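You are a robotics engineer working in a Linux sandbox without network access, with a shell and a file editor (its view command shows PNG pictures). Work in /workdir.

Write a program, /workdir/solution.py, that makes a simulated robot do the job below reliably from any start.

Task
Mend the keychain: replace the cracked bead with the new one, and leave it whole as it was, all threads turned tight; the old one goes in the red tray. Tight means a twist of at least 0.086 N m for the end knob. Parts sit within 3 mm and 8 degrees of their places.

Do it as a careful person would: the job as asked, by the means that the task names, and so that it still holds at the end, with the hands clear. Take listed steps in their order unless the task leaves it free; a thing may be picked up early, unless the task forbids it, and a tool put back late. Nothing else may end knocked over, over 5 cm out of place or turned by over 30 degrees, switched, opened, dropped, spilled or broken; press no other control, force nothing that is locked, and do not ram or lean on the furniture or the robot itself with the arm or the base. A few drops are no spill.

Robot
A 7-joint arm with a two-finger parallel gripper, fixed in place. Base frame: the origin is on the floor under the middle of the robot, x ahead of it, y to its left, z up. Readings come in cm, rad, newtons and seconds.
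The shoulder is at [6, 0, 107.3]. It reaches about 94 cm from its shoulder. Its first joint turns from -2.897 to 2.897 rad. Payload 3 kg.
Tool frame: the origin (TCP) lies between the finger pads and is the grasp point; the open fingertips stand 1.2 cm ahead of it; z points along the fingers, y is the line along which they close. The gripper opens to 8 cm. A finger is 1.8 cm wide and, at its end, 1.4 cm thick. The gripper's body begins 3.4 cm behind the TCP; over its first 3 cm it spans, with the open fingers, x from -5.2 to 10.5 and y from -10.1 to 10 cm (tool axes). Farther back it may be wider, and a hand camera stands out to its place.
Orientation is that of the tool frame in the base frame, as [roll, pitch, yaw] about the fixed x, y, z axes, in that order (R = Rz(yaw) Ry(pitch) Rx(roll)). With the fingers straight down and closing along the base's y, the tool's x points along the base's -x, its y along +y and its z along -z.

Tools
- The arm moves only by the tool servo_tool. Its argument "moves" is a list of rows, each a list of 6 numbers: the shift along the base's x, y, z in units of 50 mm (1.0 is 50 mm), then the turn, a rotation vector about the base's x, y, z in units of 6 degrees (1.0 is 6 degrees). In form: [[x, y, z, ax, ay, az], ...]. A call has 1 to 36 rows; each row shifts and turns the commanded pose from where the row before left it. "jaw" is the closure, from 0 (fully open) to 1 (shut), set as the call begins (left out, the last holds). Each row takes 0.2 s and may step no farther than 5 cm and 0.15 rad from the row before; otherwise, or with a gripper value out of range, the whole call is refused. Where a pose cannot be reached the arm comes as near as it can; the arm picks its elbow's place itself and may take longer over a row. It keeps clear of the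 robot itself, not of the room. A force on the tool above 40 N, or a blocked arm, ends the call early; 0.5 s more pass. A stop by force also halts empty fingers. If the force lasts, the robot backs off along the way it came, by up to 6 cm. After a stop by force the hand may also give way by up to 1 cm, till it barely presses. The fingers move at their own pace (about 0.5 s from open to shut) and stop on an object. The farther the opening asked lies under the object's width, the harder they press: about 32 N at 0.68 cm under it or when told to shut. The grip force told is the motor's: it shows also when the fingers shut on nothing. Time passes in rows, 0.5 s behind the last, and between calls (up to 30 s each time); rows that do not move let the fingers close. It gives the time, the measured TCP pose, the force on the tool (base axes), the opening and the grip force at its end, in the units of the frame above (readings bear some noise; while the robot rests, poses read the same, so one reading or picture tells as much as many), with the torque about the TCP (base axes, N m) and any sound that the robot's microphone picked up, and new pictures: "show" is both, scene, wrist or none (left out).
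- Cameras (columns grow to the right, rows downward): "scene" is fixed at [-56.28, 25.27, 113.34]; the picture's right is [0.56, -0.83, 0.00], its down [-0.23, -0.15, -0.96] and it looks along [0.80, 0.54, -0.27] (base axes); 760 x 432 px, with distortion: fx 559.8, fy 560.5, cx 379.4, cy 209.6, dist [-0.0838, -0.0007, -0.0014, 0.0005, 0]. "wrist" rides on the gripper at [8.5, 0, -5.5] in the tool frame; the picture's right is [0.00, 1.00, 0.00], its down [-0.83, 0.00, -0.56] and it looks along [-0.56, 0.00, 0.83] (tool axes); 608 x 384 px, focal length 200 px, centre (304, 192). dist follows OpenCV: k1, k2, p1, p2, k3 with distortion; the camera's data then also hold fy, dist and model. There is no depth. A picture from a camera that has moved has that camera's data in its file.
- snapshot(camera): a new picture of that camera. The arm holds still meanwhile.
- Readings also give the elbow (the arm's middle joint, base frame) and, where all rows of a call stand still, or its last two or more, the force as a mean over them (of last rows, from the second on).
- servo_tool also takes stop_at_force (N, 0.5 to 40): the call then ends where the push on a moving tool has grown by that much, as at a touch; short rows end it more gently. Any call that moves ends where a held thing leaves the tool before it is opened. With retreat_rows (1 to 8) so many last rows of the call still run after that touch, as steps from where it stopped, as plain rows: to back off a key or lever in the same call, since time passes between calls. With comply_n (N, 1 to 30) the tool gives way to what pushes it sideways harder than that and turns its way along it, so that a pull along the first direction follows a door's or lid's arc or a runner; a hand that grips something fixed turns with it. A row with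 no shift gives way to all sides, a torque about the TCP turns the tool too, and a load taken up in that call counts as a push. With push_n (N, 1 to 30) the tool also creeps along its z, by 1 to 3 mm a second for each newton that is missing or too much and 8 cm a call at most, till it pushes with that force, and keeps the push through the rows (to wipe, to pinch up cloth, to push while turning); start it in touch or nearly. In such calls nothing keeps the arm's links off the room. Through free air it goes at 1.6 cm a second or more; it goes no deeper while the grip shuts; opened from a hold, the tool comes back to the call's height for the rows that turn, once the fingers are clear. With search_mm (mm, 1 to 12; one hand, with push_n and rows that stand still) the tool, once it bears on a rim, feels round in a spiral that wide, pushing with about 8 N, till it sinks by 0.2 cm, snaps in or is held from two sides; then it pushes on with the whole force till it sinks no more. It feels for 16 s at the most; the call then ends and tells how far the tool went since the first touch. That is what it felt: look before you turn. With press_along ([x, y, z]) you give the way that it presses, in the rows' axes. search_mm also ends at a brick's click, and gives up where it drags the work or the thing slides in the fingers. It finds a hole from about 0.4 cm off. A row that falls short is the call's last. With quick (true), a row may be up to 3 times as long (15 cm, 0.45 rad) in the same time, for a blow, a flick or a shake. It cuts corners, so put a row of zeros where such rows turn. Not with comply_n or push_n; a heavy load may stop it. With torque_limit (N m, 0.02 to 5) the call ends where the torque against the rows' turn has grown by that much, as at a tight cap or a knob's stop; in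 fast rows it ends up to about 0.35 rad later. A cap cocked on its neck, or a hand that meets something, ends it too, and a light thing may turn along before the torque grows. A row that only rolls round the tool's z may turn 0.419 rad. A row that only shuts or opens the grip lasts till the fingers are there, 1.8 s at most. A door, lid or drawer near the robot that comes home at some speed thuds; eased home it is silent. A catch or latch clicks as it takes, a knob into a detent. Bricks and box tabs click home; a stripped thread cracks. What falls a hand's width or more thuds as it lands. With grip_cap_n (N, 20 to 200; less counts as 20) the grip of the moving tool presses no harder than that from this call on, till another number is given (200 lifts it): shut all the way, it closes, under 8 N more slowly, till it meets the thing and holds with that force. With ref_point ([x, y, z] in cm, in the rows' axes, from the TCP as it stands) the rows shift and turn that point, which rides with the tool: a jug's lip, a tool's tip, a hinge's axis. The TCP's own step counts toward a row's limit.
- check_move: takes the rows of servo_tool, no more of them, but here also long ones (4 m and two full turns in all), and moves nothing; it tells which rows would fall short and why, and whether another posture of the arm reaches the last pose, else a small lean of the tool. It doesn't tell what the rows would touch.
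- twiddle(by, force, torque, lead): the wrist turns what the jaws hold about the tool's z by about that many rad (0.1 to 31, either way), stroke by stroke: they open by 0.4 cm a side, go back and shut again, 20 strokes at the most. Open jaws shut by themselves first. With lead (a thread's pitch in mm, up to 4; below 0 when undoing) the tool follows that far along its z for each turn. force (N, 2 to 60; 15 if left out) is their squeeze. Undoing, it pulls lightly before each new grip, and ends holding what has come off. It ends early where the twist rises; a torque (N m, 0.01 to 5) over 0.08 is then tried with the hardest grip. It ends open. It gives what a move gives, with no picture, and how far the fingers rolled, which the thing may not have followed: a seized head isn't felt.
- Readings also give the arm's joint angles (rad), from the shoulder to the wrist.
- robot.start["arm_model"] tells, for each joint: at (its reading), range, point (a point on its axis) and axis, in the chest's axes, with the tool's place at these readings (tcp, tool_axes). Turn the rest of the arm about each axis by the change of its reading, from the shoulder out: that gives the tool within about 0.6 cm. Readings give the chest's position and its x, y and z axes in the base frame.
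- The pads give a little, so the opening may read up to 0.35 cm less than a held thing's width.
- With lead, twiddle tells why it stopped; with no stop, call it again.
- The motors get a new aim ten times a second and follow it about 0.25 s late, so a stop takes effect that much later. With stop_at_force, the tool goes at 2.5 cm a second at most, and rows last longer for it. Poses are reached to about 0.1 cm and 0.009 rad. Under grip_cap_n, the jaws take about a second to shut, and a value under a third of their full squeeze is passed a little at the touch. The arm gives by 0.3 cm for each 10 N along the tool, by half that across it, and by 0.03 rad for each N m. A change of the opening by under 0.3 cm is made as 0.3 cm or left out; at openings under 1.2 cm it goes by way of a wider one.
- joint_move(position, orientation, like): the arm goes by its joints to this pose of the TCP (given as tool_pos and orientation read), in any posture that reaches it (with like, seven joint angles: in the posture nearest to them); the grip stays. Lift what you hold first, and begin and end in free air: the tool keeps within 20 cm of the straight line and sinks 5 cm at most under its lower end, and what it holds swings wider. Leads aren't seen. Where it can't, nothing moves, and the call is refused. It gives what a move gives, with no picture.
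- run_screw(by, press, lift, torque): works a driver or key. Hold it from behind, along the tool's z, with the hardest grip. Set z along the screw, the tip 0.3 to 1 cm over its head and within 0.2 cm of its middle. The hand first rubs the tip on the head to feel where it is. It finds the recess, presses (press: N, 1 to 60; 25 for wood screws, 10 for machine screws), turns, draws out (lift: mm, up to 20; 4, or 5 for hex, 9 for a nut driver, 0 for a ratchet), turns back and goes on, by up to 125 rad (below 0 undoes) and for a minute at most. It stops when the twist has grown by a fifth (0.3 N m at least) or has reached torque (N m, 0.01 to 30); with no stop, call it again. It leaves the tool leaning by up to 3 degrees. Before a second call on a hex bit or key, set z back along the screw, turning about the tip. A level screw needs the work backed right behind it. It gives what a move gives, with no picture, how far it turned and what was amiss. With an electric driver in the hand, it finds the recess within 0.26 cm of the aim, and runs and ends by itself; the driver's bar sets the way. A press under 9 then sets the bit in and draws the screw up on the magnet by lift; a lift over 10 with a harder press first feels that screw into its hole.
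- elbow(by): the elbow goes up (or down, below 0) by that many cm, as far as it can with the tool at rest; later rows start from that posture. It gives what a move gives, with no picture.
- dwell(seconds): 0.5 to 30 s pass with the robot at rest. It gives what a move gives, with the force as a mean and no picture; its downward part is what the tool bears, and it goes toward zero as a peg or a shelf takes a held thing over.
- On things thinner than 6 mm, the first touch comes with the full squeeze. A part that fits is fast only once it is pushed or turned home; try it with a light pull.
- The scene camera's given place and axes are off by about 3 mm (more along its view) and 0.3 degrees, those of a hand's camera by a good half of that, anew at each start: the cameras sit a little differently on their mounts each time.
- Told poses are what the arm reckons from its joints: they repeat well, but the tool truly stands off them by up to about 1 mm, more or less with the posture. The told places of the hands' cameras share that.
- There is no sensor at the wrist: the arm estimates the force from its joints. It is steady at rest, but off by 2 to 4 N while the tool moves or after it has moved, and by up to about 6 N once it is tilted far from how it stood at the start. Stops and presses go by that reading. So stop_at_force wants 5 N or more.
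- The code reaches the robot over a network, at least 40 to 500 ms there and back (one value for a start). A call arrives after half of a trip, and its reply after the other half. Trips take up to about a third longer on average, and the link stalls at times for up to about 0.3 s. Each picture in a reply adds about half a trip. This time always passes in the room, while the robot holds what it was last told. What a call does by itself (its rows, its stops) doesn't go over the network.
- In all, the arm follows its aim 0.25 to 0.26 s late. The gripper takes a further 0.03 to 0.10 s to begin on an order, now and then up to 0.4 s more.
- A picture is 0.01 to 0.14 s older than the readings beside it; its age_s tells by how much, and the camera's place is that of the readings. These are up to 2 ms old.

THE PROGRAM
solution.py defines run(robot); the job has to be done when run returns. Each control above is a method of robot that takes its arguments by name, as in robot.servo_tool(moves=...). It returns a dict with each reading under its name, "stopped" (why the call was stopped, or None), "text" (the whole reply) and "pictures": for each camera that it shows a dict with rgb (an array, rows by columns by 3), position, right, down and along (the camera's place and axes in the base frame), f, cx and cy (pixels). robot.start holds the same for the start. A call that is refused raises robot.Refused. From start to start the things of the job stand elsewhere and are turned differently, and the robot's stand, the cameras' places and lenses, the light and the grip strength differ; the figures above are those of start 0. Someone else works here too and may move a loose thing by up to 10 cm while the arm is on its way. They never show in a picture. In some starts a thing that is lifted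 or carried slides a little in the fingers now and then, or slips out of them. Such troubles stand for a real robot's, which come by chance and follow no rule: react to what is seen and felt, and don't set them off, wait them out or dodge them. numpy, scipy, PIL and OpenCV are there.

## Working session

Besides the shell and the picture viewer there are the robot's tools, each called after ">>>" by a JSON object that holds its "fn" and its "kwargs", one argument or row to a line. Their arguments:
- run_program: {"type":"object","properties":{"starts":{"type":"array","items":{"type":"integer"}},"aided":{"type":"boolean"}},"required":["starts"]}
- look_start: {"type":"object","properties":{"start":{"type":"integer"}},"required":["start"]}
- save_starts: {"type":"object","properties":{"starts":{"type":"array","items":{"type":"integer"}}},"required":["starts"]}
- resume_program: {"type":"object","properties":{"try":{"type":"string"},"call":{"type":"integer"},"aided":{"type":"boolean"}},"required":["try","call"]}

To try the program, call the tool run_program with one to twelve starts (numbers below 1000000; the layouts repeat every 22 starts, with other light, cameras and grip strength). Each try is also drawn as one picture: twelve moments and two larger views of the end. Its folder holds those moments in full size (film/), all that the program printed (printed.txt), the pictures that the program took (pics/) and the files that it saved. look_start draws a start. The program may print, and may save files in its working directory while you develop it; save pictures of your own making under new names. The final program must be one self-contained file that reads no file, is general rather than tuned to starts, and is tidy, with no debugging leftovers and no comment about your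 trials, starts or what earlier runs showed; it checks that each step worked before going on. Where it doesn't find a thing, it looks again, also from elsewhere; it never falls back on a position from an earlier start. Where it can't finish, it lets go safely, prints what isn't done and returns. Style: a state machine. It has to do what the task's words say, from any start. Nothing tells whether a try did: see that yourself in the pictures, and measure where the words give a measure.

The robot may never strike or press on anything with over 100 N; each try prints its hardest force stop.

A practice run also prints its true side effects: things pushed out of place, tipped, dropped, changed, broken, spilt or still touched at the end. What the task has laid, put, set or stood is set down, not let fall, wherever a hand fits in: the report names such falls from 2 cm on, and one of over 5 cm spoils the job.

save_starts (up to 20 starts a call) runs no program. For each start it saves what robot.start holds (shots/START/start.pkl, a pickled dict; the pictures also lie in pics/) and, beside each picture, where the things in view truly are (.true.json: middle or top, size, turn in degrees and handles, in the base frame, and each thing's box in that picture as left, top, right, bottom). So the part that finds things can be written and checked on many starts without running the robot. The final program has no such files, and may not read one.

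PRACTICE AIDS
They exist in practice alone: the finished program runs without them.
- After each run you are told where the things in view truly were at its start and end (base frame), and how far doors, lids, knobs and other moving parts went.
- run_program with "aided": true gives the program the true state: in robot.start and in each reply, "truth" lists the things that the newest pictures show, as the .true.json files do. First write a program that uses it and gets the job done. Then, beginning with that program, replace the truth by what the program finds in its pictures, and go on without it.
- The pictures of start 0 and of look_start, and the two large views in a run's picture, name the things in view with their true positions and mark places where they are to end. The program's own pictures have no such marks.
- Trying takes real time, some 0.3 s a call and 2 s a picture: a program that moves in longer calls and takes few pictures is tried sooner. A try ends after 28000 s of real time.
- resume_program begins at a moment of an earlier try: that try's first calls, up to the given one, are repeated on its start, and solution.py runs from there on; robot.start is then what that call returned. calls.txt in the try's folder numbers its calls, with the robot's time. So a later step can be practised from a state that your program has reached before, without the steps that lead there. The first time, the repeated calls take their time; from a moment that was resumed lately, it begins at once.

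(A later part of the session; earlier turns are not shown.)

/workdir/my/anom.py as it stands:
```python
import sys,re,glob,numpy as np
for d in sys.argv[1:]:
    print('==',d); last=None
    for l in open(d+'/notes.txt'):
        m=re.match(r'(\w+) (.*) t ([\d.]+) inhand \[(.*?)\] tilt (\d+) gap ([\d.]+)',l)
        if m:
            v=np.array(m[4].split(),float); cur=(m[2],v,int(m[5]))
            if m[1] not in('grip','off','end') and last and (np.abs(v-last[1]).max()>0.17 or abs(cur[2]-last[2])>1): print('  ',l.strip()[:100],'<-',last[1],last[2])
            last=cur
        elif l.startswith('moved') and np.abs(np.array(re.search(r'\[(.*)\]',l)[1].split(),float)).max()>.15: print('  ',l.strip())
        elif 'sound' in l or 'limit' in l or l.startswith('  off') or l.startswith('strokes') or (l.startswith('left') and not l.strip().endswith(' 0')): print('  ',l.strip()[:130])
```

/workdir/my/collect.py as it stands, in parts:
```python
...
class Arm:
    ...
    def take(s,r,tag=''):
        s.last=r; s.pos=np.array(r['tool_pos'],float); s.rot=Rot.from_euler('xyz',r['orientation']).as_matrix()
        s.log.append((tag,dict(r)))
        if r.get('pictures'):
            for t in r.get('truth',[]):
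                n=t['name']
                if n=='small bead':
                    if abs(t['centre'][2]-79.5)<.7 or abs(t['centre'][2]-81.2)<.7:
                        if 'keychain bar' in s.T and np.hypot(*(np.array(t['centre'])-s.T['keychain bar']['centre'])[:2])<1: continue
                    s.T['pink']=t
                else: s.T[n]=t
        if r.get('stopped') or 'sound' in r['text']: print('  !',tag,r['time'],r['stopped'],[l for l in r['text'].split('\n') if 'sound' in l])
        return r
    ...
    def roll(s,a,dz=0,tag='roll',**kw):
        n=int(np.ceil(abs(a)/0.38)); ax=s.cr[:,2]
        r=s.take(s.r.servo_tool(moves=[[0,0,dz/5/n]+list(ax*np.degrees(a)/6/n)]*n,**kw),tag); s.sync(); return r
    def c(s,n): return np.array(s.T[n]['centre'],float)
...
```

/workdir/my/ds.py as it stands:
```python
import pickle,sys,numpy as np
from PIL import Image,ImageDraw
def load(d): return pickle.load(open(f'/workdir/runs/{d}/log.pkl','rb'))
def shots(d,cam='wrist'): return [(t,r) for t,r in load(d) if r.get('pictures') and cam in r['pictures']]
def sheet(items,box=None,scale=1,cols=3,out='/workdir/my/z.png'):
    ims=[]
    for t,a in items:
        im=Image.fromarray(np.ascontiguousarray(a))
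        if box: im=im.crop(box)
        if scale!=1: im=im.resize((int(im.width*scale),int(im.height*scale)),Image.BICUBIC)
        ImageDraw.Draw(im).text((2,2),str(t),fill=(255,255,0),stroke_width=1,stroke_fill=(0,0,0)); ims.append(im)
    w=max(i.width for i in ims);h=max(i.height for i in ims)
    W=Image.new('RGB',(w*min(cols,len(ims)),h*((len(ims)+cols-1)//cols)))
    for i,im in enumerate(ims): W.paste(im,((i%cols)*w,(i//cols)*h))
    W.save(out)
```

>>> {"fn": "run_program", "kwargs": {
  "starts": [30,29,7,33,35,36,18,19,15,32],
  "aided": true
}}

```text
start 30: the program ran to its end; ended at 263 s after 124 calls; force stops 0; side effects: wj bead new on the floor; picture: runs/022_start30/film.png
truly, at the start (base frame, cm): small bead middle [12.0, 76.5, 79.5], turned 0.0 degrees; small bead middle [12.0, 76.5, 81.2], turned 0.0 degrees; spacer bead middle [12.0, 76.5, 82.5], turned 0.0 degrees; new bead middle [-4.1, 68.9, 75.7], turned 18.0 degrees; small bead middle [12.0, 76.5, 86.0], turned 0.0 degrees; end knob middle [12.0, 76.5, 87.8], turned 0.0 degrees; cracked bead middle [12.0, 76.5, 84.1], turned 0.0 degrees; red tray top [31.0, 75.5, 74.4], turned 0.0 degrees
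truly, at the end (base frame, cm): small bead middle [11.9, 76.5, 79.6], turned 3.0 degrees; small bead middle [11.9, 76.5, 81.3], turned 3.0 degrees; spacer bead middle [11.9, 76.5, 82.6], turned 3.0 degrees; small bead middle [24.4, 60.3, 74.9], turned 34.0 degrees; end knob middle [1.7, 56.8, 75.0], turned 153.0 degrees; cracked bead middle [31.0, 75.7, 75.5], turned -3.0 degrees; red tray top [31.0, 75.5, 74.4], turned 0.0 degrees; keychain bar middle [11.9, 76.5, 81.4], turned 3.0 degrees; large bead middle [-5.8, 74.0, 75.7], turned 18.0 degrees; leaflet middle [5.5, 101.4, 87.3], turned 18.0 degrees; scrap tray middle [31.0, 75.5, 74.9], turned 0.0 degrees; bead peg board middle [-12.6, 69.0, 74.7], turned 18.0 degrees

start 29: the program ran to its end; ended at 231 s after 131 calls; force stops 0; side effects: none; picture: runs/022_start29/film.png
truly, at the start (base frame, cm): small bead middle [2.0, 71.5, 79.5], turned 0.0 degrees; small bead middle [2.0, 71.5, 81.2], turned 0.0 degrees; spacer bead middle [2.0, 71.5, 82.5], turned 0.0 degrees; new bead middle [-13.2, 77.1, 75.7], turned 3.0 degrees; small bead middle [2.0, 71.5, 86.0], turned 0.0 degrees; end knob middle [2.0, 71.5, 87.8], turned 0.0 degrees; cracked bead middle [2.0, 71.5, 84.1], turned 0.0 degrees; red tray top [21.0, 70.5, 74.4], turned 0.0 degrees
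truly, at the end (base frame, cm): small bead middle [2.0, 71.5, 79.5], turned 3.0 degrees; small bead middle [2.0, 71.5, 81.2], turned 3.0 degrees; spacer bead middle [2.0, 71.5, 82.5], turned 3.0 degrees; new bead middle [-17.8, 88.3, 75.1], turned 113.0 degrees; small bead middle [-3.4, 54.0, 75.0], turned 60.0 degrees; end knob middle [7.5, 57.4, 74.9], turned 161.0 degrees; cracked bead middle [21.4, 70.9, 75.5], turned -27.0 degrees; red tray top [21.0, 70.5, 74.4], turned 0.0 degrees; keychain bar middle [2.0, 71.5, 81.3], turned 3.0 degrees; leaflet middle [14.3, 92.2, 87.3], turned -12.0 degrees; scrap tray middle [21.0, 70.5, 74.9], turned 0.0 degrees; large bead middle [-13.5, 82.6, 75.7], turned 0.0 degrees; bead peg board middle [-21.5, 79.4, 74.7], turned 3.0 degrees

start 7: the program ran to its end; ended at 260 s after 136 calls; force stops 1, the hardest at 63 N; side effects: wj bead top on the floor; picture: runs/022_start7/film.png
truly, at the start (base frame, cm): small bead middle [2.0, 71.5, 79.5], turned 0.0 degrees; small bead middle [2.0, 71.5, 81.2], turned 0.0 degrees; spacer bead middle [2.0, 71.5, 82.5], turned 0.0 degrees; new bead middle [-13.2, 77.1, 75.7], turned 3.0 degrees; small bead middle [2.0, 71.5, 86.0], turned 0.0 degrees; end knob middle [2.0, 71.5, 87.8], turned 0.0 degrees; cracked bead middle [2.0, 71.5, 84.1], turned 0.0 degrees; red tray top [21.0, 70.5, 74.4], turned 0.0 degrees
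truly, at the end (base frame, cm): small bead middle [2.0, 71.5, 79.5], turned 0.0 degrees; small bead middle [2.0, 71.5, 81.2], turned 0.0 degrees; spacer bead middle [2.0, 71.5, 82.5], turned 0.0 degrees; new bead middle [2.2, 62.8, 75.2], turned 169.0 degrees; end knob middle [6.0, 61.5, 74.9], turned -119.0 degrees; cracked bead middle [21.0, 70.5, 75.5], turned -12.0 degrees; red tray top [21.0, 70.5, 74.4], turned 0.0 degrees; keychain bar middle [2.0, 71.6, 81.3], turned 0.0 degrees; leaflet middle [14.3, 92.2, 87.3], turned -12.0 degrees; scrap tray middle [21.0, 70.5, 74.9], turned 0.0 degrees; large bead middle [-13.5, 82.5, 75.7], turned 3.0 degrees; bead peg board middle [-21.5, 79.3, 74.7], turned 3.0 degrees

start 33: the program ran to its end; ended at 224 s after 125 calls; force stops 1, the hardest at 51 N; side effects: wj bead end on the floor; picture: runs/022_start33/film.png
truly, at the start (base frame, cm): small bead middle [48.4, 45.6, 79.5], turned -45.0 degrees; small bead middle [48.4, 45.6, 81.2], turned -45.0 degrees; spacer bead middle [48.4, 45.6, 82.5], turned -45.0 degrees; new bead middle [38.7, 57.8, 75.7], turned -22.0 degrees; small bead middle [48.4, 45.6, 86.0], turned -45.0 degrees; end knob middle [48.4, 45.6, 87.8], turned -45.0 degrees; cracked bead middle [48.4, 45.6, 84.1], turned -45.0 degrees; red tray top [44.6, 37.7, 74.4], turned -41.0 degrees
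truly, at the end (base frame, cm): small bead middle [48.5, 45.6, 79.5], turned -45.0 degrees; small bead middle [48.5, 45.6, 81.2], turned -45.0 degrees; spacer bead middle [48.5, 45.6, 82.5], turned -45.0 degrees; new bead middle [47.1, 43.1, 76.1], turned 118.0 degrees; small bead middle [56.1, 37.8, 74.8], turned 46.0 degrees; cracked bead middle [44.5, 37.5, 75.5], turned -45.0 degrees; red tray top [44.4, 37.5, 74.4], turned -41.0 degrees; keychain bar middle [48.5, 45.6, 81.3], turned -45.0 degrees; scrap tray middle [44.4, 37.5, 74.9], turned -41.0 degrees; large bead middle [40.8, 62.8, 75.7], turned -22.0 degrees; leaflet middle [65.9, 65.1, 87.3], turned -49.0 degrees; bead peg board middle [32.2, 63.4, 74.7], turned -22.0 degrees

start 35: the program ran to its end; ended at 234 s after 132 calls; force stops 0; side effects: none; picture: runs/022_start35/film.png
truly, at the start (base frame, cm): small bead middle [52.0, 56.2, 79.5], turned -45.0 degrees; small bead middle [52.0, 56.2, 81.2], turned -45.0 degrees; spacer bead middle [52.0, 56.2, 82.5], turned -45.0 degrees; new bead middle [34.5, 58.7, 75.7], turned -73.0 degrees; small bead middle [52.0, 56.2, 86.0], turned -45.0 degrees; end knob middle [52.0, 56.2, 87.8], turned -45.0 degrees; cracked bead middle [52.0, 56.2, 84.1], turned -45.0 degrees; red tray top [64.7, 42.1, 74.4], turned -45.0 degrees
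truly, at the end (base frame, cm): small bead middle [51.9, 56.3, 79.5], turned -43.0 degrees; small bead middle [51.9, 56.3, 81.2], turned -43.0 degrees; spacer bead middle [51.9, 56.3, 82.5], turned -43.0 degrees; new bead middle [49.0, 49.2, 75.1], turned 145.0 degrees; small bead middle [43.6, 43.0, 74.9], turned -178.0 degrees; end knob middle [46.2, 35.7, 75.0], turned 179.0 degrees; cracked bead middle [64.7, 42.4, 75.5], turned -63.0 degrees; red tray top [64.7, 42.1, 74.4], turned -45.0 degrees; keychain bar middle [51.9, 56.3, 81.3], turned -43.0 degrees; large bead middle [39.7, 60.2, 75.7], turned -73.0 degrees; leaflet middle [77.1, 62.7, 87.3], turned -32.0 degrees; scrap tray middle [64.7, 42.1, 74.9], turned -45.0 degrees; bead peg board middle [34.8, 67.3, 74.7], turned -73.0 degrees

start 36: the program ran to its end; ended at 235 s after 128 calls; force stops 0; side effects: wj bead top on the floor; wj bead end on the floor; picture: runs/022_start36/film.png
truly, at the start (base frame, cm): small bead middle [7.0, 71.5, 79.5], turned 0.0 degrees; small bead middle [7.0, 71.5, 81.2], turned 0.0 degrees; spacer bead middle [7.0, 71.5, 82.5], turned 0.0 degrees; new bead middle [-5.6, 59.2, 75.7], turned 4.0 degrees; small bead middle [7.0, 71.5, 86.0], turned 0.0 degrees; end knob middle [7.0, 71.5, 87.8], turned 0.0 degrees; cracked bead middle [7.0, 71.5, 84.1], turned 0.0 degrees; red tray top [26.0, 70.5, 74.4], turned 0.0 degrees; bead peg board middle [-13.9, 61.4, 74.7], turned 4.0 degrees
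truly, at the end (base frame, cm): small bead middle [7.0, 71.6, 79.5], turned 0.0 degrees; small bead middle [7.0, 71.6, 81.2], turned 0.0 degrees; spacer bead middle [7.0, 71.6, 82.5], turned 0.0 degrees; new bead middle [6.8, 61.1, 75.1], turned 47.0 degrees; cracked bead middle [26.0, 70.5, 75.5], turned -11.0 degrees; red tray top [26.0, 70.5, 74.4], turned 0.0 degrees; keychain bar middle [7.0, 71.6, 81.3], turned 0.0 degrees; large bead middle [-6.0, 64.6, 75.7], turned 4.0 degrees; leaflet middle [14.3, 92.0, 87.3], turned 2.0 degrees; scrap tray middle [26.0, 70.5, 74.9], turned 0.0 degrees; bead peg board middle [-13.9, 61.4, 74.7], turned 4.0 degrees

start 18: the program ran to its end; ended at 239 s after 124 calls; force stops 0; side effects: wj bead top on the floor; picture: runs/022_start18/film.png
truly, at the start (base frame, cm): small bead middle [41.4, 45.6, 79.5], turned -45.0 degrees; small bead middle [41.4, 45.6, 81.2], turned -45.0 degrees; spacer bead middle [41.4, 45.6, 82.5], turned -45.0 degrees; new bead middle [25.7, 50.8, 75.7], turned -58.0 degrees; small bead middle [41.4, 45.6, 86.0], turned -45.0 degrees; end knob middle [41.4, 45.6, 87.8], turned -45.0 degrees; cracked bead middle [41.4, 45.6, 84.1], turned -45.0 degrees; red tray top [54.1, 31.5, 74.4], turned -45.0 degrees; keychain bar middle [41.4, 45.6, 81.3], turned -45.0 degrees; large bead middle [30.3, 53.7, 75.7], turned -58.0 degrees; bead peg board middle [23.7, 59.1, 74.7], turned -58.0 degrees; scrap tray middle [54.1, 31.5, 74.9], turned -45.0 degrees
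truly, at the end (base frame, cm): small bead middle [41.4, 45.6, 79.5], turned -43.0 degrees; small bead middle [41.4, 45.6, 81.2], turned -43.0 degrees; spacer bead middle [41.4, 45.6, 82.5], turned -43.0 degrees; new bead middle [28.6, 46.9, 75.1], turned -30.0 degrees; end knob middle [36.7, 25.2, 74.9], turned -130.0 degrees; cracked bead middle [54.2, 31.5, 75.5], turned -61.0 degrees; red tray top [54.1, 31.5, 74.4], turned -45.0 degrees; keychain bar middle [41.4, 45.6, 81.3], turned -43.0 degrees; large bead middle [30.3, 53.7, 75.7], turned -58.0 degrees; leaflet middle [55.6, 61.6, 87.3], turned -34.0 degrees; scrap tray middle [54.1, 31.5, 74.9], turned -45.0 degrees; bead peg board middle [23.7, 59.1, 74.7], turned -58.0 degrees

start 19: the program ran to its end; ended at 250 s after 131 calls; force stops 0; side effects: none; picture: runs/022_start19/film.png
truly, at the start (base frame, cm): small bead middle [2.0, 66.5, 79.5], turned 0.0 degrees; small bead middle [2.0, 66.5, 81.2], turned 0.0 degrees; spacer bead middle [2.0, 66.5, 82.5], turned 0.0 degrees; new bead middle [-10.0, 59.7, 75.7], turned -20.0 degrees; small bead middle [2.0, 66.5, 86.0], turned 0.0 degrees; end knob middle [2.0, 66.5, 87.8], turned 0.0 degrees; cracked bead middle [2.0, 66.5, 84.1], turned 0.0 degrees; red tray top [21.0, 65.5, 74.4], turned 0.0 degrees; scrap tray middle [21.0, 65.5, 74.9], turned 0.0 degrees
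truly, at the end (base frame, cm): small bead middle [1.9, 66.5, 79.5], turned 2.0 degrees; small bead middle [1.9, 66.5, 81.2], turned 2.0 degrees; spacer bead middle [1.9, 66.5, 82.5], turned 2.0 degrees; new bead middle [-1.8, 48.9, 75.2], turned 76.0 degrees; small bead middle [-4.6, 54.1, 75.0], turned 41.0 degrees; end knob middle [6.5, 52.3, 74.9], turned -166.0 degrees; cracked bead middle [21.1, 65.5, 75.5], turned -14.0 degrees; red tray top [21.0, 65.5, 74.4], turned 0.0 degrees; keychain bar middle [1.9, 66.5, 81.3], turned 3.0 degrees; large bead middle [-8.2, 64.8, 75.7], turned -20.0 degrees; leaflet middle [-1.1, 91.2, 87.3], turned -2.0 degrees; scrap tray middle [21.0, 65.5, 74.9], turned 0.0 degrees; bead peg board middle [-16.7, 65.0, 74.7], turned -20.0 degrees

start 15: the program ran to its end; ended at 220 s after 125 calls; force stops 0; side effects: wj bead top on the floor; picture: runs/022_start15/film.png
truly, at the start (base frame, cm): small bead middle [2.0, 71.5, 79.5], turned 0.0 degrees; small bead middle [2.0, 71.5, 81.2], turned 0.0 degrees; spacer bead middle [2.0, 71.5, 82.5], turned 0.0 degrees; new bead middle [-15.5, 64.9, 75.7], turned -3.0 degrees; small bead middle [2.0, 71.5, 86.0], turned 0.0 degrees; end knob middle [2.0, 71.5, 87.8], turned 0.0 degrees; cracked bead middle [2.0, 71.5, 84.1], turned 0.0 degrees; red tray top [21.0, 70.5, 74.4], turned 0.0 degrees; keychain bar middle [2.0, 71.5, 81.3], turned 0.0 degrees; large bead middle [-15.2, 70.3, 75.7], turned -3.0 degrees; scrap tray middle [21.0, 70.5, 74.9], turned 0.0 degrees
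truly, at the end (base frame, cm): small bead middle [1.9, 71.6, 79.5], turned 0.0 degrees; small bead middle [1.9, 71.6, 81.2], turned 0.0 degrees; spacer bead middle [1.9, 71.6, 82.5], turned 0.0 degrees; new bead middle [1.1, 55.4, 75.1], turned -78.0 degrees; end knob middle [8.4, 62.1, 75.0], turned -34.0 degrees; cracked bead middle [21.0, 70.5, 75.5], turned -15.0 degrees; red tray top [21.0, 70.5, 74.4], turned 0.0 degrees; keychain bar middle [1.9, 71.6, 81.3], turned 1.0 degrees; leaflet middle [-8.0, 90.8, 87.3], turned 7.0 degrees; large bead middle [-15.2, 70.3, 75.7], turned -3.0 degrees; scrap tray middle [21.0, 70.5, 74.9], turned 0.0 degrees; bead peg board middle [-23.4, 68.0, 74.7], turned -3.0 degrees

start 32: the program ran to its end; ended at 250 s after 125 calls; force stops 0; side effects: none; picture: runs/022_start32/film.png
truly, at the start (base frame, cm): small bead middle [17.0, 71.5, 79.5], turned 0.0 degrees; small bead middle [17.0, 71.5, 81.2], turned 0.0 degrees; spacer bead middle [17.0, 71.5, 82.5], turned 0.0 degrees; new bead middle [1.8, 63.8, 75.7], turned -29.0 degrees; small bead middle [17.0, 71.5, 86.0], turned 0.0 degrees; end knob middle [17.0, 71.5, 87.8], turned 0.0 degrees; cracked bead middle [17.0, 71.5, 84.1], turned 0.0 degrees; red tray top [36.0, 70.5, 74.4], turned 0.0 degrees; large bead middle [4.4, 68.6, 75.7], turned -29.0 degrees; bead peg board middle [-4.0, 70.1, 74.7], turned -29.0 degrees
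truly, at the end (base frame, cm): small bead middle [17.0, 71.5, 79.5], turned 4.0 degrees; small bead middle [17.0, 71.5, 81.2], turned 4.0 degrees; spacer bead middle [17.0, 71.5, 82.5], turned 4.0 degrees; new bead middle [17.9, 59.3, 75.2], turned 34.0 degrees; end knob middle [11.1, 54.5, 74.9], turned -164.0 degrees; cracked bead middle [36.1, 70.5, 75.5], turned -10.0 degrees; red tray top [36.0, 70.5, 74.4], turned 0.0 degrees; keychain bar middle [17.0, 71.5, 81.3], turned 3.0 degrees; large bead middle [4.4, 68.6, 75.7], turned -29.0 degrees; scrap tray middle [36.0, 70.5, 74.9], turned 0.0 degrees; leaflet middle [26.8, 96.1, 87.3], turned -12.0 degrees; bead peg board middle [-4.0, 70.1, 74.7], turned -29.0 degrees
```

```bash
cd /workdir; for d in runs/022_*; do echo == $d; grep -E "^(home|drop|  !|  off)" $d/notes.txt | grep -v "twist" | cut -c1-150; done; python3 my/anom.py runs/022_* | grep -v "  off\|sound"
```

```text
== runs/022_start15
home [0.925, -0.244, 0.255, 2.204, 0.063, 1.176, -0.056]
  off go [-0.04  0.16  0.17]
drop end knob [ 5.96 61.66 78.17] 0.61
  off find end knob [-0.01 -0.18 -0.33]
dropped end knob [ 8.4 62.1 75. ] 124 -34.0 [2.0, 1.9, 1.8]
drop pink [-2.08 61.55 83.92] 0.11
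dropped pink [-9.6 33.1  1. ] 121 -22.0 [2.0, 1.9, 1.7]
  ! touch 174.1 stopped in row 12: the force on the tool changed by as much as was asked; the commanded pose now lies on the row's line, as far along 
drop new bead [ 1.94 61.47 78.03] 0.39
dropped new bead [ 1.1 55.4 75.1] 180 -78.0 [2.5, 2.4, 2.2]
== runs/022_start18
home [1.351, -0.236, -0.14, 2.201, -0.033, 1.18, 0.028]
drop end knob [37.15 35.67 83.97] 0.48
dropped end knob [36.7 25.2 74.9] 180 -130.0 [2.0, 1.9, 1.8]
drop pink [31.48 41.36 91.55] 0.36
dropped pink [18.2 36.9  0.9] 90 -72.0 [2.0, 1.9, 1.7]
  ! touch 189.5 stopped in row 12: the force on the tool changed by as much as was asked; the commanded pose now lies on the row's line, as far along 
  ! carry new bead 212.0 stopped in row 4: the held thing left the tool; the commanded pose is now the measured one []
drop new bead [34.28 38.5  91.47] 0.54
dropped new bead [28.6 46.9 75.1] 0 -30.0 [2.5, 2.4, 2.2]
== runs/022_start19
home [1.182, -0.241, 0.016, 2.208, 0.002, 1.173, -0.007]
drop end knob [ 6.   56.45 91.53] 0.67
dropped end knob [ 6.5 52.3 74.9] 180 -166.0 [2.0, 1.9, 1.8]
drop pink [-1.96 56.52 78.1 ] 0.38
dropped pink [-3. 54. 75.] 121 -23.0 [2.0, 1.9, 1.7]
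  off touch [0.1  0.08 0.26]
  off left cracked bead [ 0.   -0.06 -0.23]
drop new bead [ 1.96 56.51 79.9 ] 0.53
dropped new bead [-1.8 48.9 75.2] 90 76.0 [2.5, 2.4, 2.2]
== runs/022_start29
home [1.058, -0.239, 0.134, 2.208, 0.033, 1.168, -0.026]
drop end knob [ 5.94 61.5  84.02] 0.51
dropped end knob [ 7.5 57.4 74.9] 180 161.0 [2.0, 1.9, 1.8]
drop pink [-1.97 61.58 77.98] 0.3
dropped pink [-3.4 54.  75. ] 59 60.0 [2.0, 1.9, 1.7]
  ! low cracked bead 183.2 stopped in row 6: the held thing left the tool; the commanded pose is now the measured one []
  ! touch 184.0 stopped in row 1: the force on the tool changed by as much as was asked; the commanded pose now lies on the row's line, as far along a
  ! carry new bead 204.7 stopped in row 9: the held thing left the tool; the commanded pose is now the measured one []
drop new bead [ 1.97 61.52 77.99] 0.21
dropped new bead [-17.8  88.3  75.1] 0 113.0 [2.5, 2.4, 2.2]
  off go [ 3.58 -4.77 -0.18]
  off loose new bead [ 2.77 -3.77 17.86]
  off go [ 2.39 -3.53 15.63]
  off loose new bead [ 2.38 -3.41 14.45]
  off go [ 2.24 -3.35 13.42]
  off loose new bead [ 2.12 -3.33 12.23]
  off go [ 0.03 -0.13 -2.52]
== runs/022_start30
home [1.121, -0.237, 0.075, 2.203, 0.017, 1.178, -0.01]
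  off over [0.02 0.18 0.12]
drop end knob [ 7.96 66.48 83.99] 0.23
dropped end knob [ 1.7 56.8 75. ] 90 153.0 [2.0, 1.9, 1.8]
drop pink [16.07 66.51 84.  ] 0.44
dropped pink [18.8 61.5 74.9] 90 33.0 [2.0, 1.9, 1.7]
  ! touch 224.2 stopped in row 13: the force on the tool changed by as much as was asked; the commanded pose now lies on the row's line, as far along 
drop new bead [12.01 66.48 83.98] 0.54
dropped new bead [ 59.8 -52.4   1.2] 90 -100.0 [2.5, 2.4, 2.2]
== runs/022_start32
home [1.543, -0.25, -0.318, 2.203, -0.084, 1.178, 0.063]
drop end knob [12.98 61.46 84.06] 0.44
dropped end knob [11.1 54.5 74.9] 0 -164.0 [2.0, 1.9, 1.8]
drop pink [20.99 61.5  84.06] 0.58
dropped pink [-6.1 18.1  5.5] 90 -21.0 [2.0, 1.9, 1.7]
  ! touch 201.0 stopped in row 12: the force on the tool changed by as much as was asked; the commanded pose now lies on the row's line, as far along 
drop new bead [16.98 61.46 79.98] 0.53
dropped new bead [17.9 59.3 75.2] 90 34.0 [2.5, 2.4, 2.2]
== runs/022_start33
home [0.599, -0.278, 0.553, 2.197, 0.152, 1.185, -0.126]
drop end knob [37.81 46.37 91.44] 0.14
dropped end knob [-4.2 45.4  1. ] 90 -180.0 [2.0, 1.9, 1.8]
drop pink [56.19 37.83 80.05] 0.0
dropped pink [56.1 37.8 74.8] 0 46.0 [2.0, 1.9, 1.7]
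  ! touch 178.9 stopped in row 13: the force on the tool changed by as much as was asked; the commanded pose now lies on the row's line, as far along 
  ! go 203.0 stopped in row 6: the force on the tool passed its limit at 51 N (the readings are from after the stop); the commanded pose is now the me
drop new bead [47.37 42.6  83.61] 0.41
dropped new bead [47.1 43.1 76.1] 0 118.0 [2.5, 2.4, 2.2]
== runs/022_start35
home [0.805, -0.253, 0.367, 2.203, 0.094, 1.18, -0.077]
drop end knob [47.77 46.34 83.95] 0.13
dropped end knob [46.2 35.7 75. ] 90 179.0 [2.0, 1.9, 1.8]
drop pink [42.06 51.97 91.55] 0.57
dropped pink [44.6 48.3 75. ] 121 -134.0 [2.0, 1.9, 1.7]
  ! touch 189.9 stopped in row 13: the force on the tool changed by as much as was asked; the commanded pose now lies on the row's line, as far along 
drop new bead [44.9  49.16 79.93] 0.13
dropped new bead [49.  49.2 75.1] 0 145.0 [2.5, 2.4, 2.2]
== runs/022_start36
home [1.248, -0.237, -0.045, 2.204, -0.012, 1.176, 0.01]
drop end knob [ 2.98 61.5  91.55] 0.37
dropped end knob [-34.6  24.5   0.9] 180 86.0 [2.0, 1.9, 1.8]
drop pink [11.02 61.44 91.49] 0.11
dropped pink [11.7 55.   0.8] 180 35.0 [2.0, 1.9, 1.7]
  ! touch 189.3 stopped in row 12: the force on the tool changed by as much as was asked; the commanded pose now lies on the row's line, as far along 
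drop new bead [ 6.98 61.49 77.96] 0.5
dropped new bead [ 6.8 61.1 75.1] 0 47.0 [2.5, 2.4, 2.2]
== runs/022_start7
home [1.494, -0.248, -0.272, 2.204, -0.073, 1.176, 0.056]
drop end knob [ 6.01 61.54 77.96] 0.03
dropped end knob [ 6.  61.5 74.9] 0 -119.0 [2.0, 1.9, 1.8]
drop pink [-1.93 61.46 80.01] 0.08
dropped pink [-8.9 70.7  1. ] 59 133.0 [2.0, 1.9, 1.7]
  off touch [0.   0.09 0.29]
  off left cracked bead [ 0.07 -0.12 -0.29]
  ! go 237.7 stopped in row 6: the force on the tool passed its limit at 63 N (the readings are from after the stop); the commanded pose is now the me
drop new bead [ 1.89 61.86 79.41] 0.67
dropped new bead [ 2.2 62.8 75.2] 90 169.0 [2.5, 2.4, 2.2]
== runs/022_start15
   strokes 8
   up end knob t 116.1 inhand [-0.08  0.15 -0.34] tilt 1 gap 1.94 bar [2.0, 71.5, 81.3] 0 <- [ 0.02 -0.07 -0.28] 0
== runs/022_start18
   strokes 8
   up end knob t 125.8 inhand [-0.07 -0.1  -0.31] tilt 1 gap 1.89 bar [41.4, 45.6, 81.3] 0 <- [ 0.09  0.12 -0.33] 1
== runs/022_start19
   strokes 8
== runs/022_start29
   strokes 8
   up end knob t 115.1 inhand [ 0.06  0.09 -1.09] tilt 1 gap 1.91 bar [2.0, 71.5, 81.3] 0 <- [ 0.06 -0.08 -0.22] 1
   low cracked bead t 183.2 inhand [ 0.39  0.24 -2.31] tilt 0 gap 0.43 bar [2.0, 71.5, 81.3] 0 <- [ 0.07 -0.06 -0.54] 0
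== runs/022_start30
   strokes 8
   carried cracked bead t 218.0 inhand [ 0.02  0.02 -0.49] tilt 6 gap 2.41 bar [11.9, 76.5, 81.4] 0 <- [ 0.01  0.02 -0.49] 1
== runs/022_start32
   strokes 8
== runs/022_start33
   strokes 8
   ! go 203.0 stopped in row 6: the force on the tool passed its limit at 51 N (the readings are from after the stop); the commanded 
== runs/022_start35
   strokes 8
== runs/022_start36
   strokes 8
== runs/022_start7
   strokes 8
   ! go 237.7 stopped in row 6: the force on the tool passed its limit at 63 N (the readings are from after the stop); the commanded 
```

```bash
cd /workdir; cat >> my/ds.py <<'E'
import glob
RUNS=sorted(d.split('/')[-1] for d in glob.glob('/workdir/runs/022_*'))+['014_start%d'%i for i in (2,3,6,11,13,17,21,22)]+['013_start1']
def proj(p,X):
    q=(np.array(X,float)-p['position'])@np.array([p['right'],p['down'],p['along']]).T
    return np.array([p['cx'],p['cy']])+p['f']*q[...,:2]/q[...,2:], q[...,2]
def tr(r,n):
    L=[t for t in r.get('truth',[]) if t['name']==('small bead' if n in('pink','white','purple') else n)]
    if n in('pink','white','purple'):
        bar=[t for t in r['truth'] if t['name']=='keychain bar']
        def kind(t):
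            z=t['centre'][2]; on=(not bar) or np.hypot(*(np.array(t['centre'])-bar[0]['centre'])[:2])<1
            return 'purple' if on and 79.3<z<80.2 else 'white' if on and 81<z<81.9 else 'pink'
        L=[t for t in L if kind(t)==n]
    return L[0] if L else None
E
python3 -c "
import sys; sys.path.insert(0,'my')
from ds import *
it=[]
for d in RUNS[:10]:
    for t,r in shots(d):
        if t.startswith('loose'):
            T=tr(r,t[6:]); p=r['pictures']['wrist']
            if not T: continue
            (u,v),z=proj(p,T['centre']); u=int(u);v=int(v)
            if 28<u<580 and 28<v<356: it.append((f\"{d[9:]} {T['tilt']}\",p['rgb'][v-28:v+28,u-28:u+28]))
print(len(it)); sheet(it,scale=2.4,cols=12)
"
```

```text
66
```

View /workdir/my/z.png

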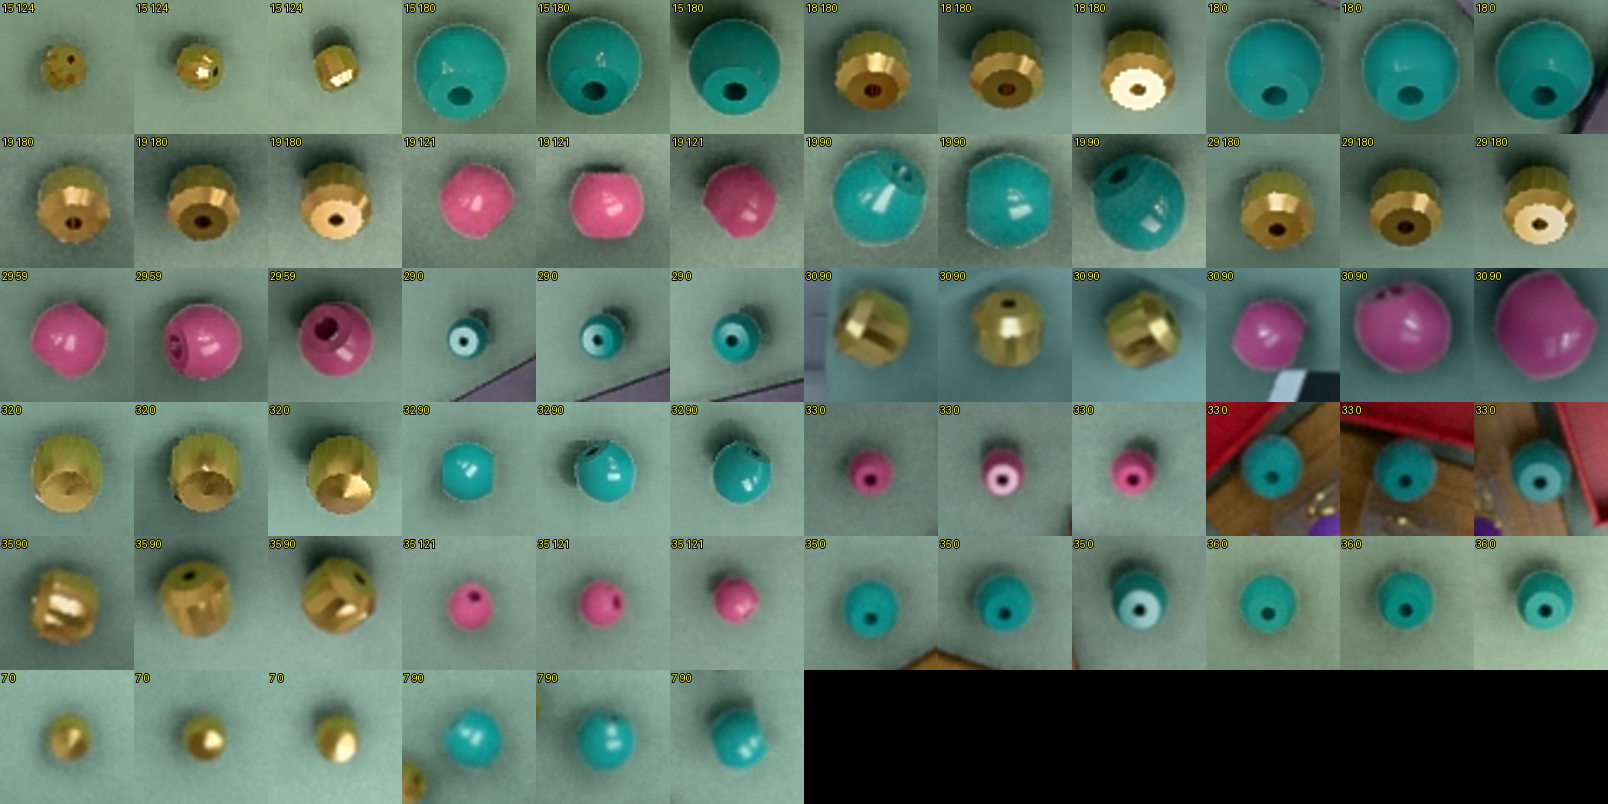

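```bash
cd /workdir; cat > my/t3.py <<'E'
import sys; sys.path.insert(0,'my')
from ds import *
import cv2
from collections import defaultdict
D=defaultdict(list)
def rzm(a): return np.array([[np.cos(a),-np.sin(a),0],[np.sin(a),np.cos(a),0],[0,0,1]])
for d in RUNS:
    S=shots(d)
    w=np.median([np.median(r['pictures']['wrist']['rgb'][374:382,150:460].reshape(-1,3),0) for t,r in S if t in('over','cal','home','far')],0)
    g=w.mean()/w; tab=[]
    for t,r in S:
        p=r['pictures']['wrist']; im=p['rgb'].astype(np.float32)*g.astype(np.float32)/255; hsv=cv2.cvtColor(im,cv2.COLOR_RGB2HSV)
        def add(n,X,rad):
            (u,v),z=proj(p,X); R=max(1,rad*200/z)
            if z<3 or not(R<u<607-R and R<v<(383-R-60 if abs(u-304)<60 and 'held' in t else 235)): return
            yy,xx=np.ogrid[:384,:608]; m=(xx-u)**2+(yy-v)**2<=R*R; D[n].append(hsv[m][::max(1,m.sum()//40)]); return hsv[m]
        if t.startswith(('loose','near','held','left')):
            n=t.split(' ',1)[1]; n='end knob' if n=='knob' else n; T=tr(r,n)
            if T: add(n,T['centre'],.65)
        if t=='over':
            for n in('large bead','new bead'):
                T=tr(r,n)
                if T: add(n+' far',T['centre'],.6)
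            T=tr(r,'red tray')
            if T: add('tray',T['top'],3)
            T=tr(r,'bead peg board')
            if T: add('board',T['centre'],3)
            T=tr(r,'leaflet')
            if T: add('card',np.array(T['centre'])+rzm(np.radians(T['yaw']))@[0,-7,-9],2)
        if t=='cal':
            T=tr(r,'keychain bar'); c=np.array(T['centre']); c[2]=75.2; Y=rzm(np.radians(T['yaw']))
            if abs(p['right']@Y[:,0])>.8:
                for s in(-1,1): add('wood',c+Y@[3.3*s,-1.8,0],.5)
                o=p['position']-c; o[2]=0; o/=np.linalg.norm(o)
                add('purple',[*(c+o*.95)[:2],79.6],.25); add('white',[*(c+o*.95)[:2],81.3],.25)
                if np.hypot(*(tr(r,'red tray')['top']-c)[:2])>12: tab.append(add('table',c+Y@[5,-10,-1.2],3))
    tab=[t for t in tab if t is not None]
    if tab: print(d,w,np.median(np.concatenate(tab),0).round(2))
for n,L in D.items():
    a=np.concatenate(L); h=a[:,0].copy()
    if n in('tray','pink'): h=np.where(h<90,h+360,h)
    q=[1,10,50,90,99]; print(n.ljust(15),len(a),'H',np.percentile(h,q).round(0),'S',np.percentile(a[:,1],q).round(2),'V',np.percentile(a[:,2],q).round(2))
E
python3 my/t3.py
```

```text
022_start30 [123. 140. 155.] [143.15   0.18   0.56]
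022_start32 [134. 138. 135.] [151.71   0.17   0.62]
022_start36 [145.  144.  135.5] [139.74   0.16   0.59]
014_start2 [133. 138. 136.] [141.12   0.16   0.64]
014_start3 [180. 180. 175.] [142.73   0.16   0.73]
014_start17 [155. 146. 139.] [134.57   0.17   0.61]
014_start21 [133. 139. 141.] [142.89   0.17   0.58]
large bead far  1193 H [ 5. 22. 28. 30. 31.] S [0.52 0.68 0.87 1.   1.  ] V [0.28 0.51 0.8  0.93 1.09]
new bead far    1592 H [152. 175. 178. 180. 184.] S [0.15 0.22 0.82 1.   1.  ] V [0.08 0.31 0.57 0.82 1.  ]
tray            1623 H [352. 353. 355. 357. 358.] S [0.61 0.89 0.92 0.95 0.96] V [0.52 0.57 0.64 0.74 0.81]
board           1201 H [251. 256. 264. 274. 280.] S [0.1  0.11 0.13 0.15 0.16] V [0.35 0.43 0.49 0.56 0.6 ]
card            1628 H [21. 33. 44. 58. 68.] S [0.04 0.06 0.08 0.1  0.11] V [0.56 0.64 0.74 0.83 0.88]
wood            2563 H [30. 32. 34. 35. 36.] S [0.56 0.6  0.65 0.72 0.75] V [0.42 0.44 0.51 0.57 0.63]
purple          442 H [  9. 265. 270. 303. 350.] S [0.19 0.27 0.6  0.66 0.73] V [0.33 0.39 0.49 0.62 0.83]
white           512 H [  5.  29.  62. 272. 342.] S [0.01 0.02 0.05 0.14 0.52] V [0.45 0.56 0.65 0.74 0.91]
end knob        3018 H [34. 38. 41. 51. 60.] S [0.2  0.5  0.67 0.87 1.  ] V [0.11 0.31 0.51 0.72 1.04]
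pink            2601 H [323. 334. 337. 340. 345.] S [0.17 0.45 0.59 0.71 1.  ] V [0.17 0.38 0.6  0.78 0.96]
cracked bead    1591 H [ 31. 170. 178. 181. 191.] S [0.09 0.24 0.79 0.91 1.  ] V [0.12 0.31 0.43 0.56 0.73]
new bead        2955 H [174. 177. 178. 180. 182.] S [0.21 0.44 0.81 0.91 1.  ] V [0.15 0.42 0.54 0.67 0.85]
table           287 H [133. 135. 142. 151. 155.] S [0.14 0.15 0.17 0.18 0.19] V [0.54 0.56 0.61 0.71 0.75]
```

```bash
mkdir -p /workdir/my/src; cd /workdir; cat > my/vis0.py <<'E'
import cv2, numpy as np
from scipy.optimize import least_squares
from scipy.spatial.transform import Rotation as Rot
UP=np.array([0,0,1.])
COLOURS={'pink':(312,348,.35),'teal':(165,195,.45),'gold':(30,75,.38),'purple':(252,290,.35),'red':(349,368,.7),'wood':(24,38,.45)}
def unit(v): return v/np.linalg.norm(v,axis=-1,keepdims=True)
class View:
    def __init__(s,p,rot,gains,shift=np.zeros(3)):
        s.rgb=(p['rgb']*gains/255).astype(np.float32); s.hsv=cv2.cvtColor(s.rgb,cv2.COLOR_RGB2HSV)
        s.axes=np.array([p['right'],p['down'],p['along']]); s.rot=rot; s.eye0=np.array(p['position']); s.eye=s.eye0+rot@shift
        s.f=p['f']; s.c=np.array([p['cx'],p['cy']])-.5; s.m={}
    def project(s,X):
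        q=(X-s.eye)@s.axes.T; return s.c+s.f*q[...,:2]/np.maximum(q[...,2:],.1)
    def mask(s,col):
        if col not in s.m:
            lo,hi,sat=COLOURS[col]; s.m[col]=(((s.hsv[...,0]-lo)%360<hi-lo)&(s.hsv[...,1]>sat)&(s.hsv[...,2]>.1)).astype(np.float32)
        return s.m[col]
def sample(im,px):
    return cv2.remap(im,px[...,0].astype(np.float32),px[...,1].astype(np.float32),cv2.INTER_LINEAR)
def ball(R,h):
    t=np.linspace(-1,1,11)*np.arcsin(h/R); return np.c_[R*np.cos(t),R*np.sin(t)]
def solid(prof,c,a):
    u=unit(np.cross(a,[1,0,0] if abs(a[0])<.8 else [0,1,0])); v=np.cross(a,u); t=np.linspace(0,2*np.pi,32,endpoint=False)[:,None]
    ring=np.cos(t)*u+np.sin(t)*v
    return (c+prof[:,None,:1]*ring+prof[:,None,1:]*a).reshape(-1,3)
def outline(view,pts,n=48):
    hull=cv2.convexHull(view.project(pts).astype(np.float32))[:,0].astype(float)
    seg=np.roll(hull,-1,0)-hull; L=np.linalg.norm(seg,axis=1); cum=np.r_[0,np.cumsum(L)]
    s=(np.arange(n)+.5)/n*cum[-1]; i=np.searchsorted(cum,s)-1
    t=seg[i]/L[i,None]
    return hull[i]+t*(s-cum[i])[:,None],np.c_[t[:,1],-t[:,0]]
def edges(view,col,pts,reach):
    p,n=outline(view,pts)
    t=np.arange(-reach,reach+.01,.5)
    m=view.mask(col); at=lambda im,p,t: sample(im,p[:,None]+t[...,None]*n[:,None])
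    drop=at(m,p,t-1)+at(m,p,t-2)-at(m,p,t+1)-at(m,p,t+2)+.3*(at(m,p,t-.25)-at(m,p,t+.25))
    k=np.argmax(drop-.03*np.abs(t),1); ok=drop[np.arange(len(p)),k]>1.5
    p=p+t[k,None]*n; w=np.linspace(-2.5,2.5,11)
    for _ in range(2):
        c=at(view.rgb,p,w); c=c-c.mean(-1,keepdims=True)
        cin,cout=c[:,:2].mean(1),c[:,-2:].mean(1); d=cin-cout; dd=(d*d).sum(1)
        al=np.clip(np.einsum('ijk,ik->ij',c-cout[:,None],d)/(dd[:,None]+1e-9),0,1)
        p=p+(al.sum(1)*.5-2.75)[:,None]*n
    ok&=dd>.06**2
    return p[ok],n[ok]
def gaps(view,pts,p,n): return (p*n).sum(1)-(view.project(pts)@n.T).max(0)
def pads(view):
    v=view.hsv[...,2]; out=[]
    ref=np.median(v[374:382,150:460])
    for x0 in (170,358):
        w=v[228:315,x0:x0+80]; dark=np.percentile(w,8); 
        m=(w<dark+.28*(ref-dark)).astype(np.uint8); m=cv2.morphologyEx(m,cv2.MORPH_OPEN,np.ones((5,5)))
        n,l,st,ce=cv2.connectedComponentsWithStats(m); k=1+np.argmax(st[1:,4]); out+=[ce[k,0]+x0,ce[k,1]+228,st[k,4]]
    return np.array(out)
E
cat > my/t4.py <<'E'
import sys; sys.path.insert(0,'my')
from ds import *
from vis0 import *
np.set_printoptions(precision=2,suppress=True,linewidth=170)
KN=np.array([[.66,-.9],[1,-.5],[1,.4],[.75,.8],[0,.9]])
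ST=[('gold',KN,87.8),('pink',ball(1,.85),86.05),('teal',ball(1.25,1.1),84.1),('purple',ball(1,.85),79.55)]
def views(d,tags):
    S=shots(d); w=np.median([np.median(r['pictures']['wrist']['rgb'][374:382,150:460].reshape(-1,3),0) for t,r in S if t in('over','cal','home','far')],0)
    return [(t,r,View(r['pictures']['wrist'],Rot.from_euler('xyz',r['orientation']).as_matrix(),w.mean()/w)) for t,r in S if tags(t)]
if __name__=='__main__':
  res={}
  for d in RUNS:
    V=views(d,lambda t:t=='cal'); k=np.array(tr(V[0][1],'end knob')['centre'])
    x=np.r_[k[:2],0,0,0]
    def setx(x):
        for t,r,v in V: v.eye=v.eye0+v.rot@x[2:5]
        return [solid(pr,np.array([x[0],x[1],z]),UP) for c,pr,z in ST]
    for reach in(7,4,2,2):
        P=setx(x); E=[[edges(v,s[0],p,reach) for s,p in zip(ST,P)] for t,r,v in V]
        def f(x):
            P=setx(x); return np.concatenate([gaps(v,p,*e) for (t,r,v),Ev in zip(V,E) for p,e in zip(P,Ev)])
        o=least_squares(f,x,loss='cauchy',f_scale=.15*reach); x=o.x
    P=setx(x); b=[np.median(np.concatenate([gaps(v,P[j],*Ev[j]) for (t,r,v),Ev in zip(V,E)])) for j in range(4)]
    pd=np.array([pads(v) for t,r,v in views(d,lambda t:t in('cal','over','home','far'))])
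    print(d.ljust(12),x[:2]-k[:2],x[2:],len(o.fun),'mad %.2f'%np.median(abs(o.fun)),np.array(b),np.median(pd,0),np.median(abs(pd-np.median(pd,0)),0)[[0,1,3,4]])
    res[d]=(x,np.median(pd,0))
  pickle.dump(res,open('my/cal.pkl','wb'))
E
time python3 my/t4.py
```

```text
022_start15  [ 0.16 -0.05] [ 0.19  0.12 -0.3 ] 367 mad 0.29 [-0.18  0.23  0.24 -0.22] [ 208.41  271.16 1434.    393.78  271.02 1389.  ] [0.15 0.06 0.07 0.1 ]
022_start18  [-0.12  0.12] [-0.26  0.04  0.14] 385 mad 0.30 [-0.23  0.24  0.18 -0.09] [ 204.82  273.66 1561.    401.64  273.83 1558.  ] [0.03 0.06 0.07 0.11]
022_start19  [-0.05  0.12] [-0.03 -0.05 -0.18] 376 mad 0.32 [-0.21  0.22  0.27 -0.13] [ 211.24  269.55 1373.    398.69  269.33 1378.  ] [0.04 0.08 0.06 0.03]
022_start29  [0.01 0.08] [-0.02 -0.04  0.05] 384 mad 0.29 [-0.16  0.18  0.22 -0.09] [ 207.58  274.04 1504.    400.86  274.82 1521.  ] [0.1  0.07 0.04 0.04]
022_start30  [ 0.04 -0.04] [-0.18 -0.04 -0.05] 360 mad 0.35 [-0.28  0.4   0.32 -0.07] [ 207.58  269.55 1473.    400.37  269.69 1465.  ] [0.04 0.13 0.08 0.06]
022_start32  [-0.01 -0.09] [ 0.14 -0.04  0.  ] 373 mad 0.27 [-0.18  0.2   0.23 -0.09] [ 208.3   277.23 1547.    400.3   277.07 1553.  ] [0.04 0.07 0.06 0.02]
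022_start33  [-0.07  0.07] [ 0.14  0.2  -0.27] 363 mad 0.35 [-0.22  0.42  0.05 -0.04] [ 205.38  270.51 1384.    393.43  270.71 1338.  ] [0.08 0.04 0.05 0.04]
022_start35  [ 0.15 -0.11] [ 0.17 -0.06 -0.35] 378 mad 0.36 [-0.38  0.24  0.18 -0.1 ] [ 210.8   270.79 1335.    397.83  270.75 1360.  ] [0.03 0.06 0.07 0.09]
022_start36  [ 0.04 -0.11] [ 0.07  0.04 -0.21] 364 mad 0.32 [-0.25  0.29  0.19 -0.03] [ 208.47  270.32 1394.    395.98  270.76 1376.  ] [0.06 0.07 0.08 0.04]
022_start7   [0.   0.07] [-0.03 -0.06  0.1 ] 367 mad 0.33 [-0.28  0.31  0.05  0.01] [ 206.45  276.07 1481.    403.25  276.16 1507.  ] [0.06 0.14 0.06 0.08]
014_start2   [ 0.02 -0.11] [-0.07 -0.13 -0.12] 381 mad 0.31 [-0.23  0.28  0.18 -0.1 ] [ 210.3   271.51 1432.    402.01  271.11 1480.  ] [0.04 0.11 0.02 0.14]
014_start3   [-0.01  0.04] [-0.24  0.   -0.02] 352 mad 0.33 [-0.29  0.3   0.14 -0.06] [ 206.48  269.01 1497.    399.89  268.83 1483.  ] [0.05 0.13 0.04 0.08]
014_start6   [ 0.13 -0.01] [ 0.27  0.12 -0.43] 383 mad 0.27 [-0.25  0.16  0.15 -0.01] [ 210.02  268.69 1319.    391.65  268.78 1289.  ] [0.16 0.06 0.18 0.16]
014_start11  [0.17 0.1 ] [ 0.11 -0.15 -0.54] 375 mad 0.46 [-0.29  0.36  0.03  0.04] [ 215.39  265.12 1268.    398.29  264.84 1290.  ] [0.14 0.04 0.08 0.14]
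014_start13  [0.04 0.08] [-0.16  0.08  0.13] 385 mad 0.30 [-0.21  0.26  0.34 -0.16] [ 204.85  273.56 1620.    399.4   273.18 1595.  ] [0.09 0.05 0.04 0.02]
014_start17  [ 0.01 -0.  ] [-0.1   0.07  0.02] 359 mad 0.32 [-0.28  0.23  0.2   0.01] [ 206.66  269.78 1500.    397.42  269.3  1452.  ] [0.03 0.08 0.02 0.02]
014_start21  [-0.04  0.08] [-0.02 -0.02  0.02] 366 mad 0.29 [-0.27  0.22  0.27 -0.06] [ 209.    273.46 1479.    400.7   273.27 1480.  ] [0.05 0.07 0.11 0.09]
014_start22  [0.12 0.  ] [-0.04 -0.1   0.08] 384 mad 0.31 [-0.23  0.19  0.29 -0.04] [ 208.29  275.74 1569.    403.    276.01 1566.  ] [0.23 0.12 0.03 0.1 ]
013_start1   [-0.07 -0.08] [ 0.01 -0.2  -0.02] 378 mad 0.31 [-0.22  0.22  0.15 -0.19] [ 211.69  273.03 1404.    403.04  273.79 1470.  ] [0.02 0.03 0.15 0.37]
real	0m4.690s
user	0m4.300s
sys	0m0.611s
```

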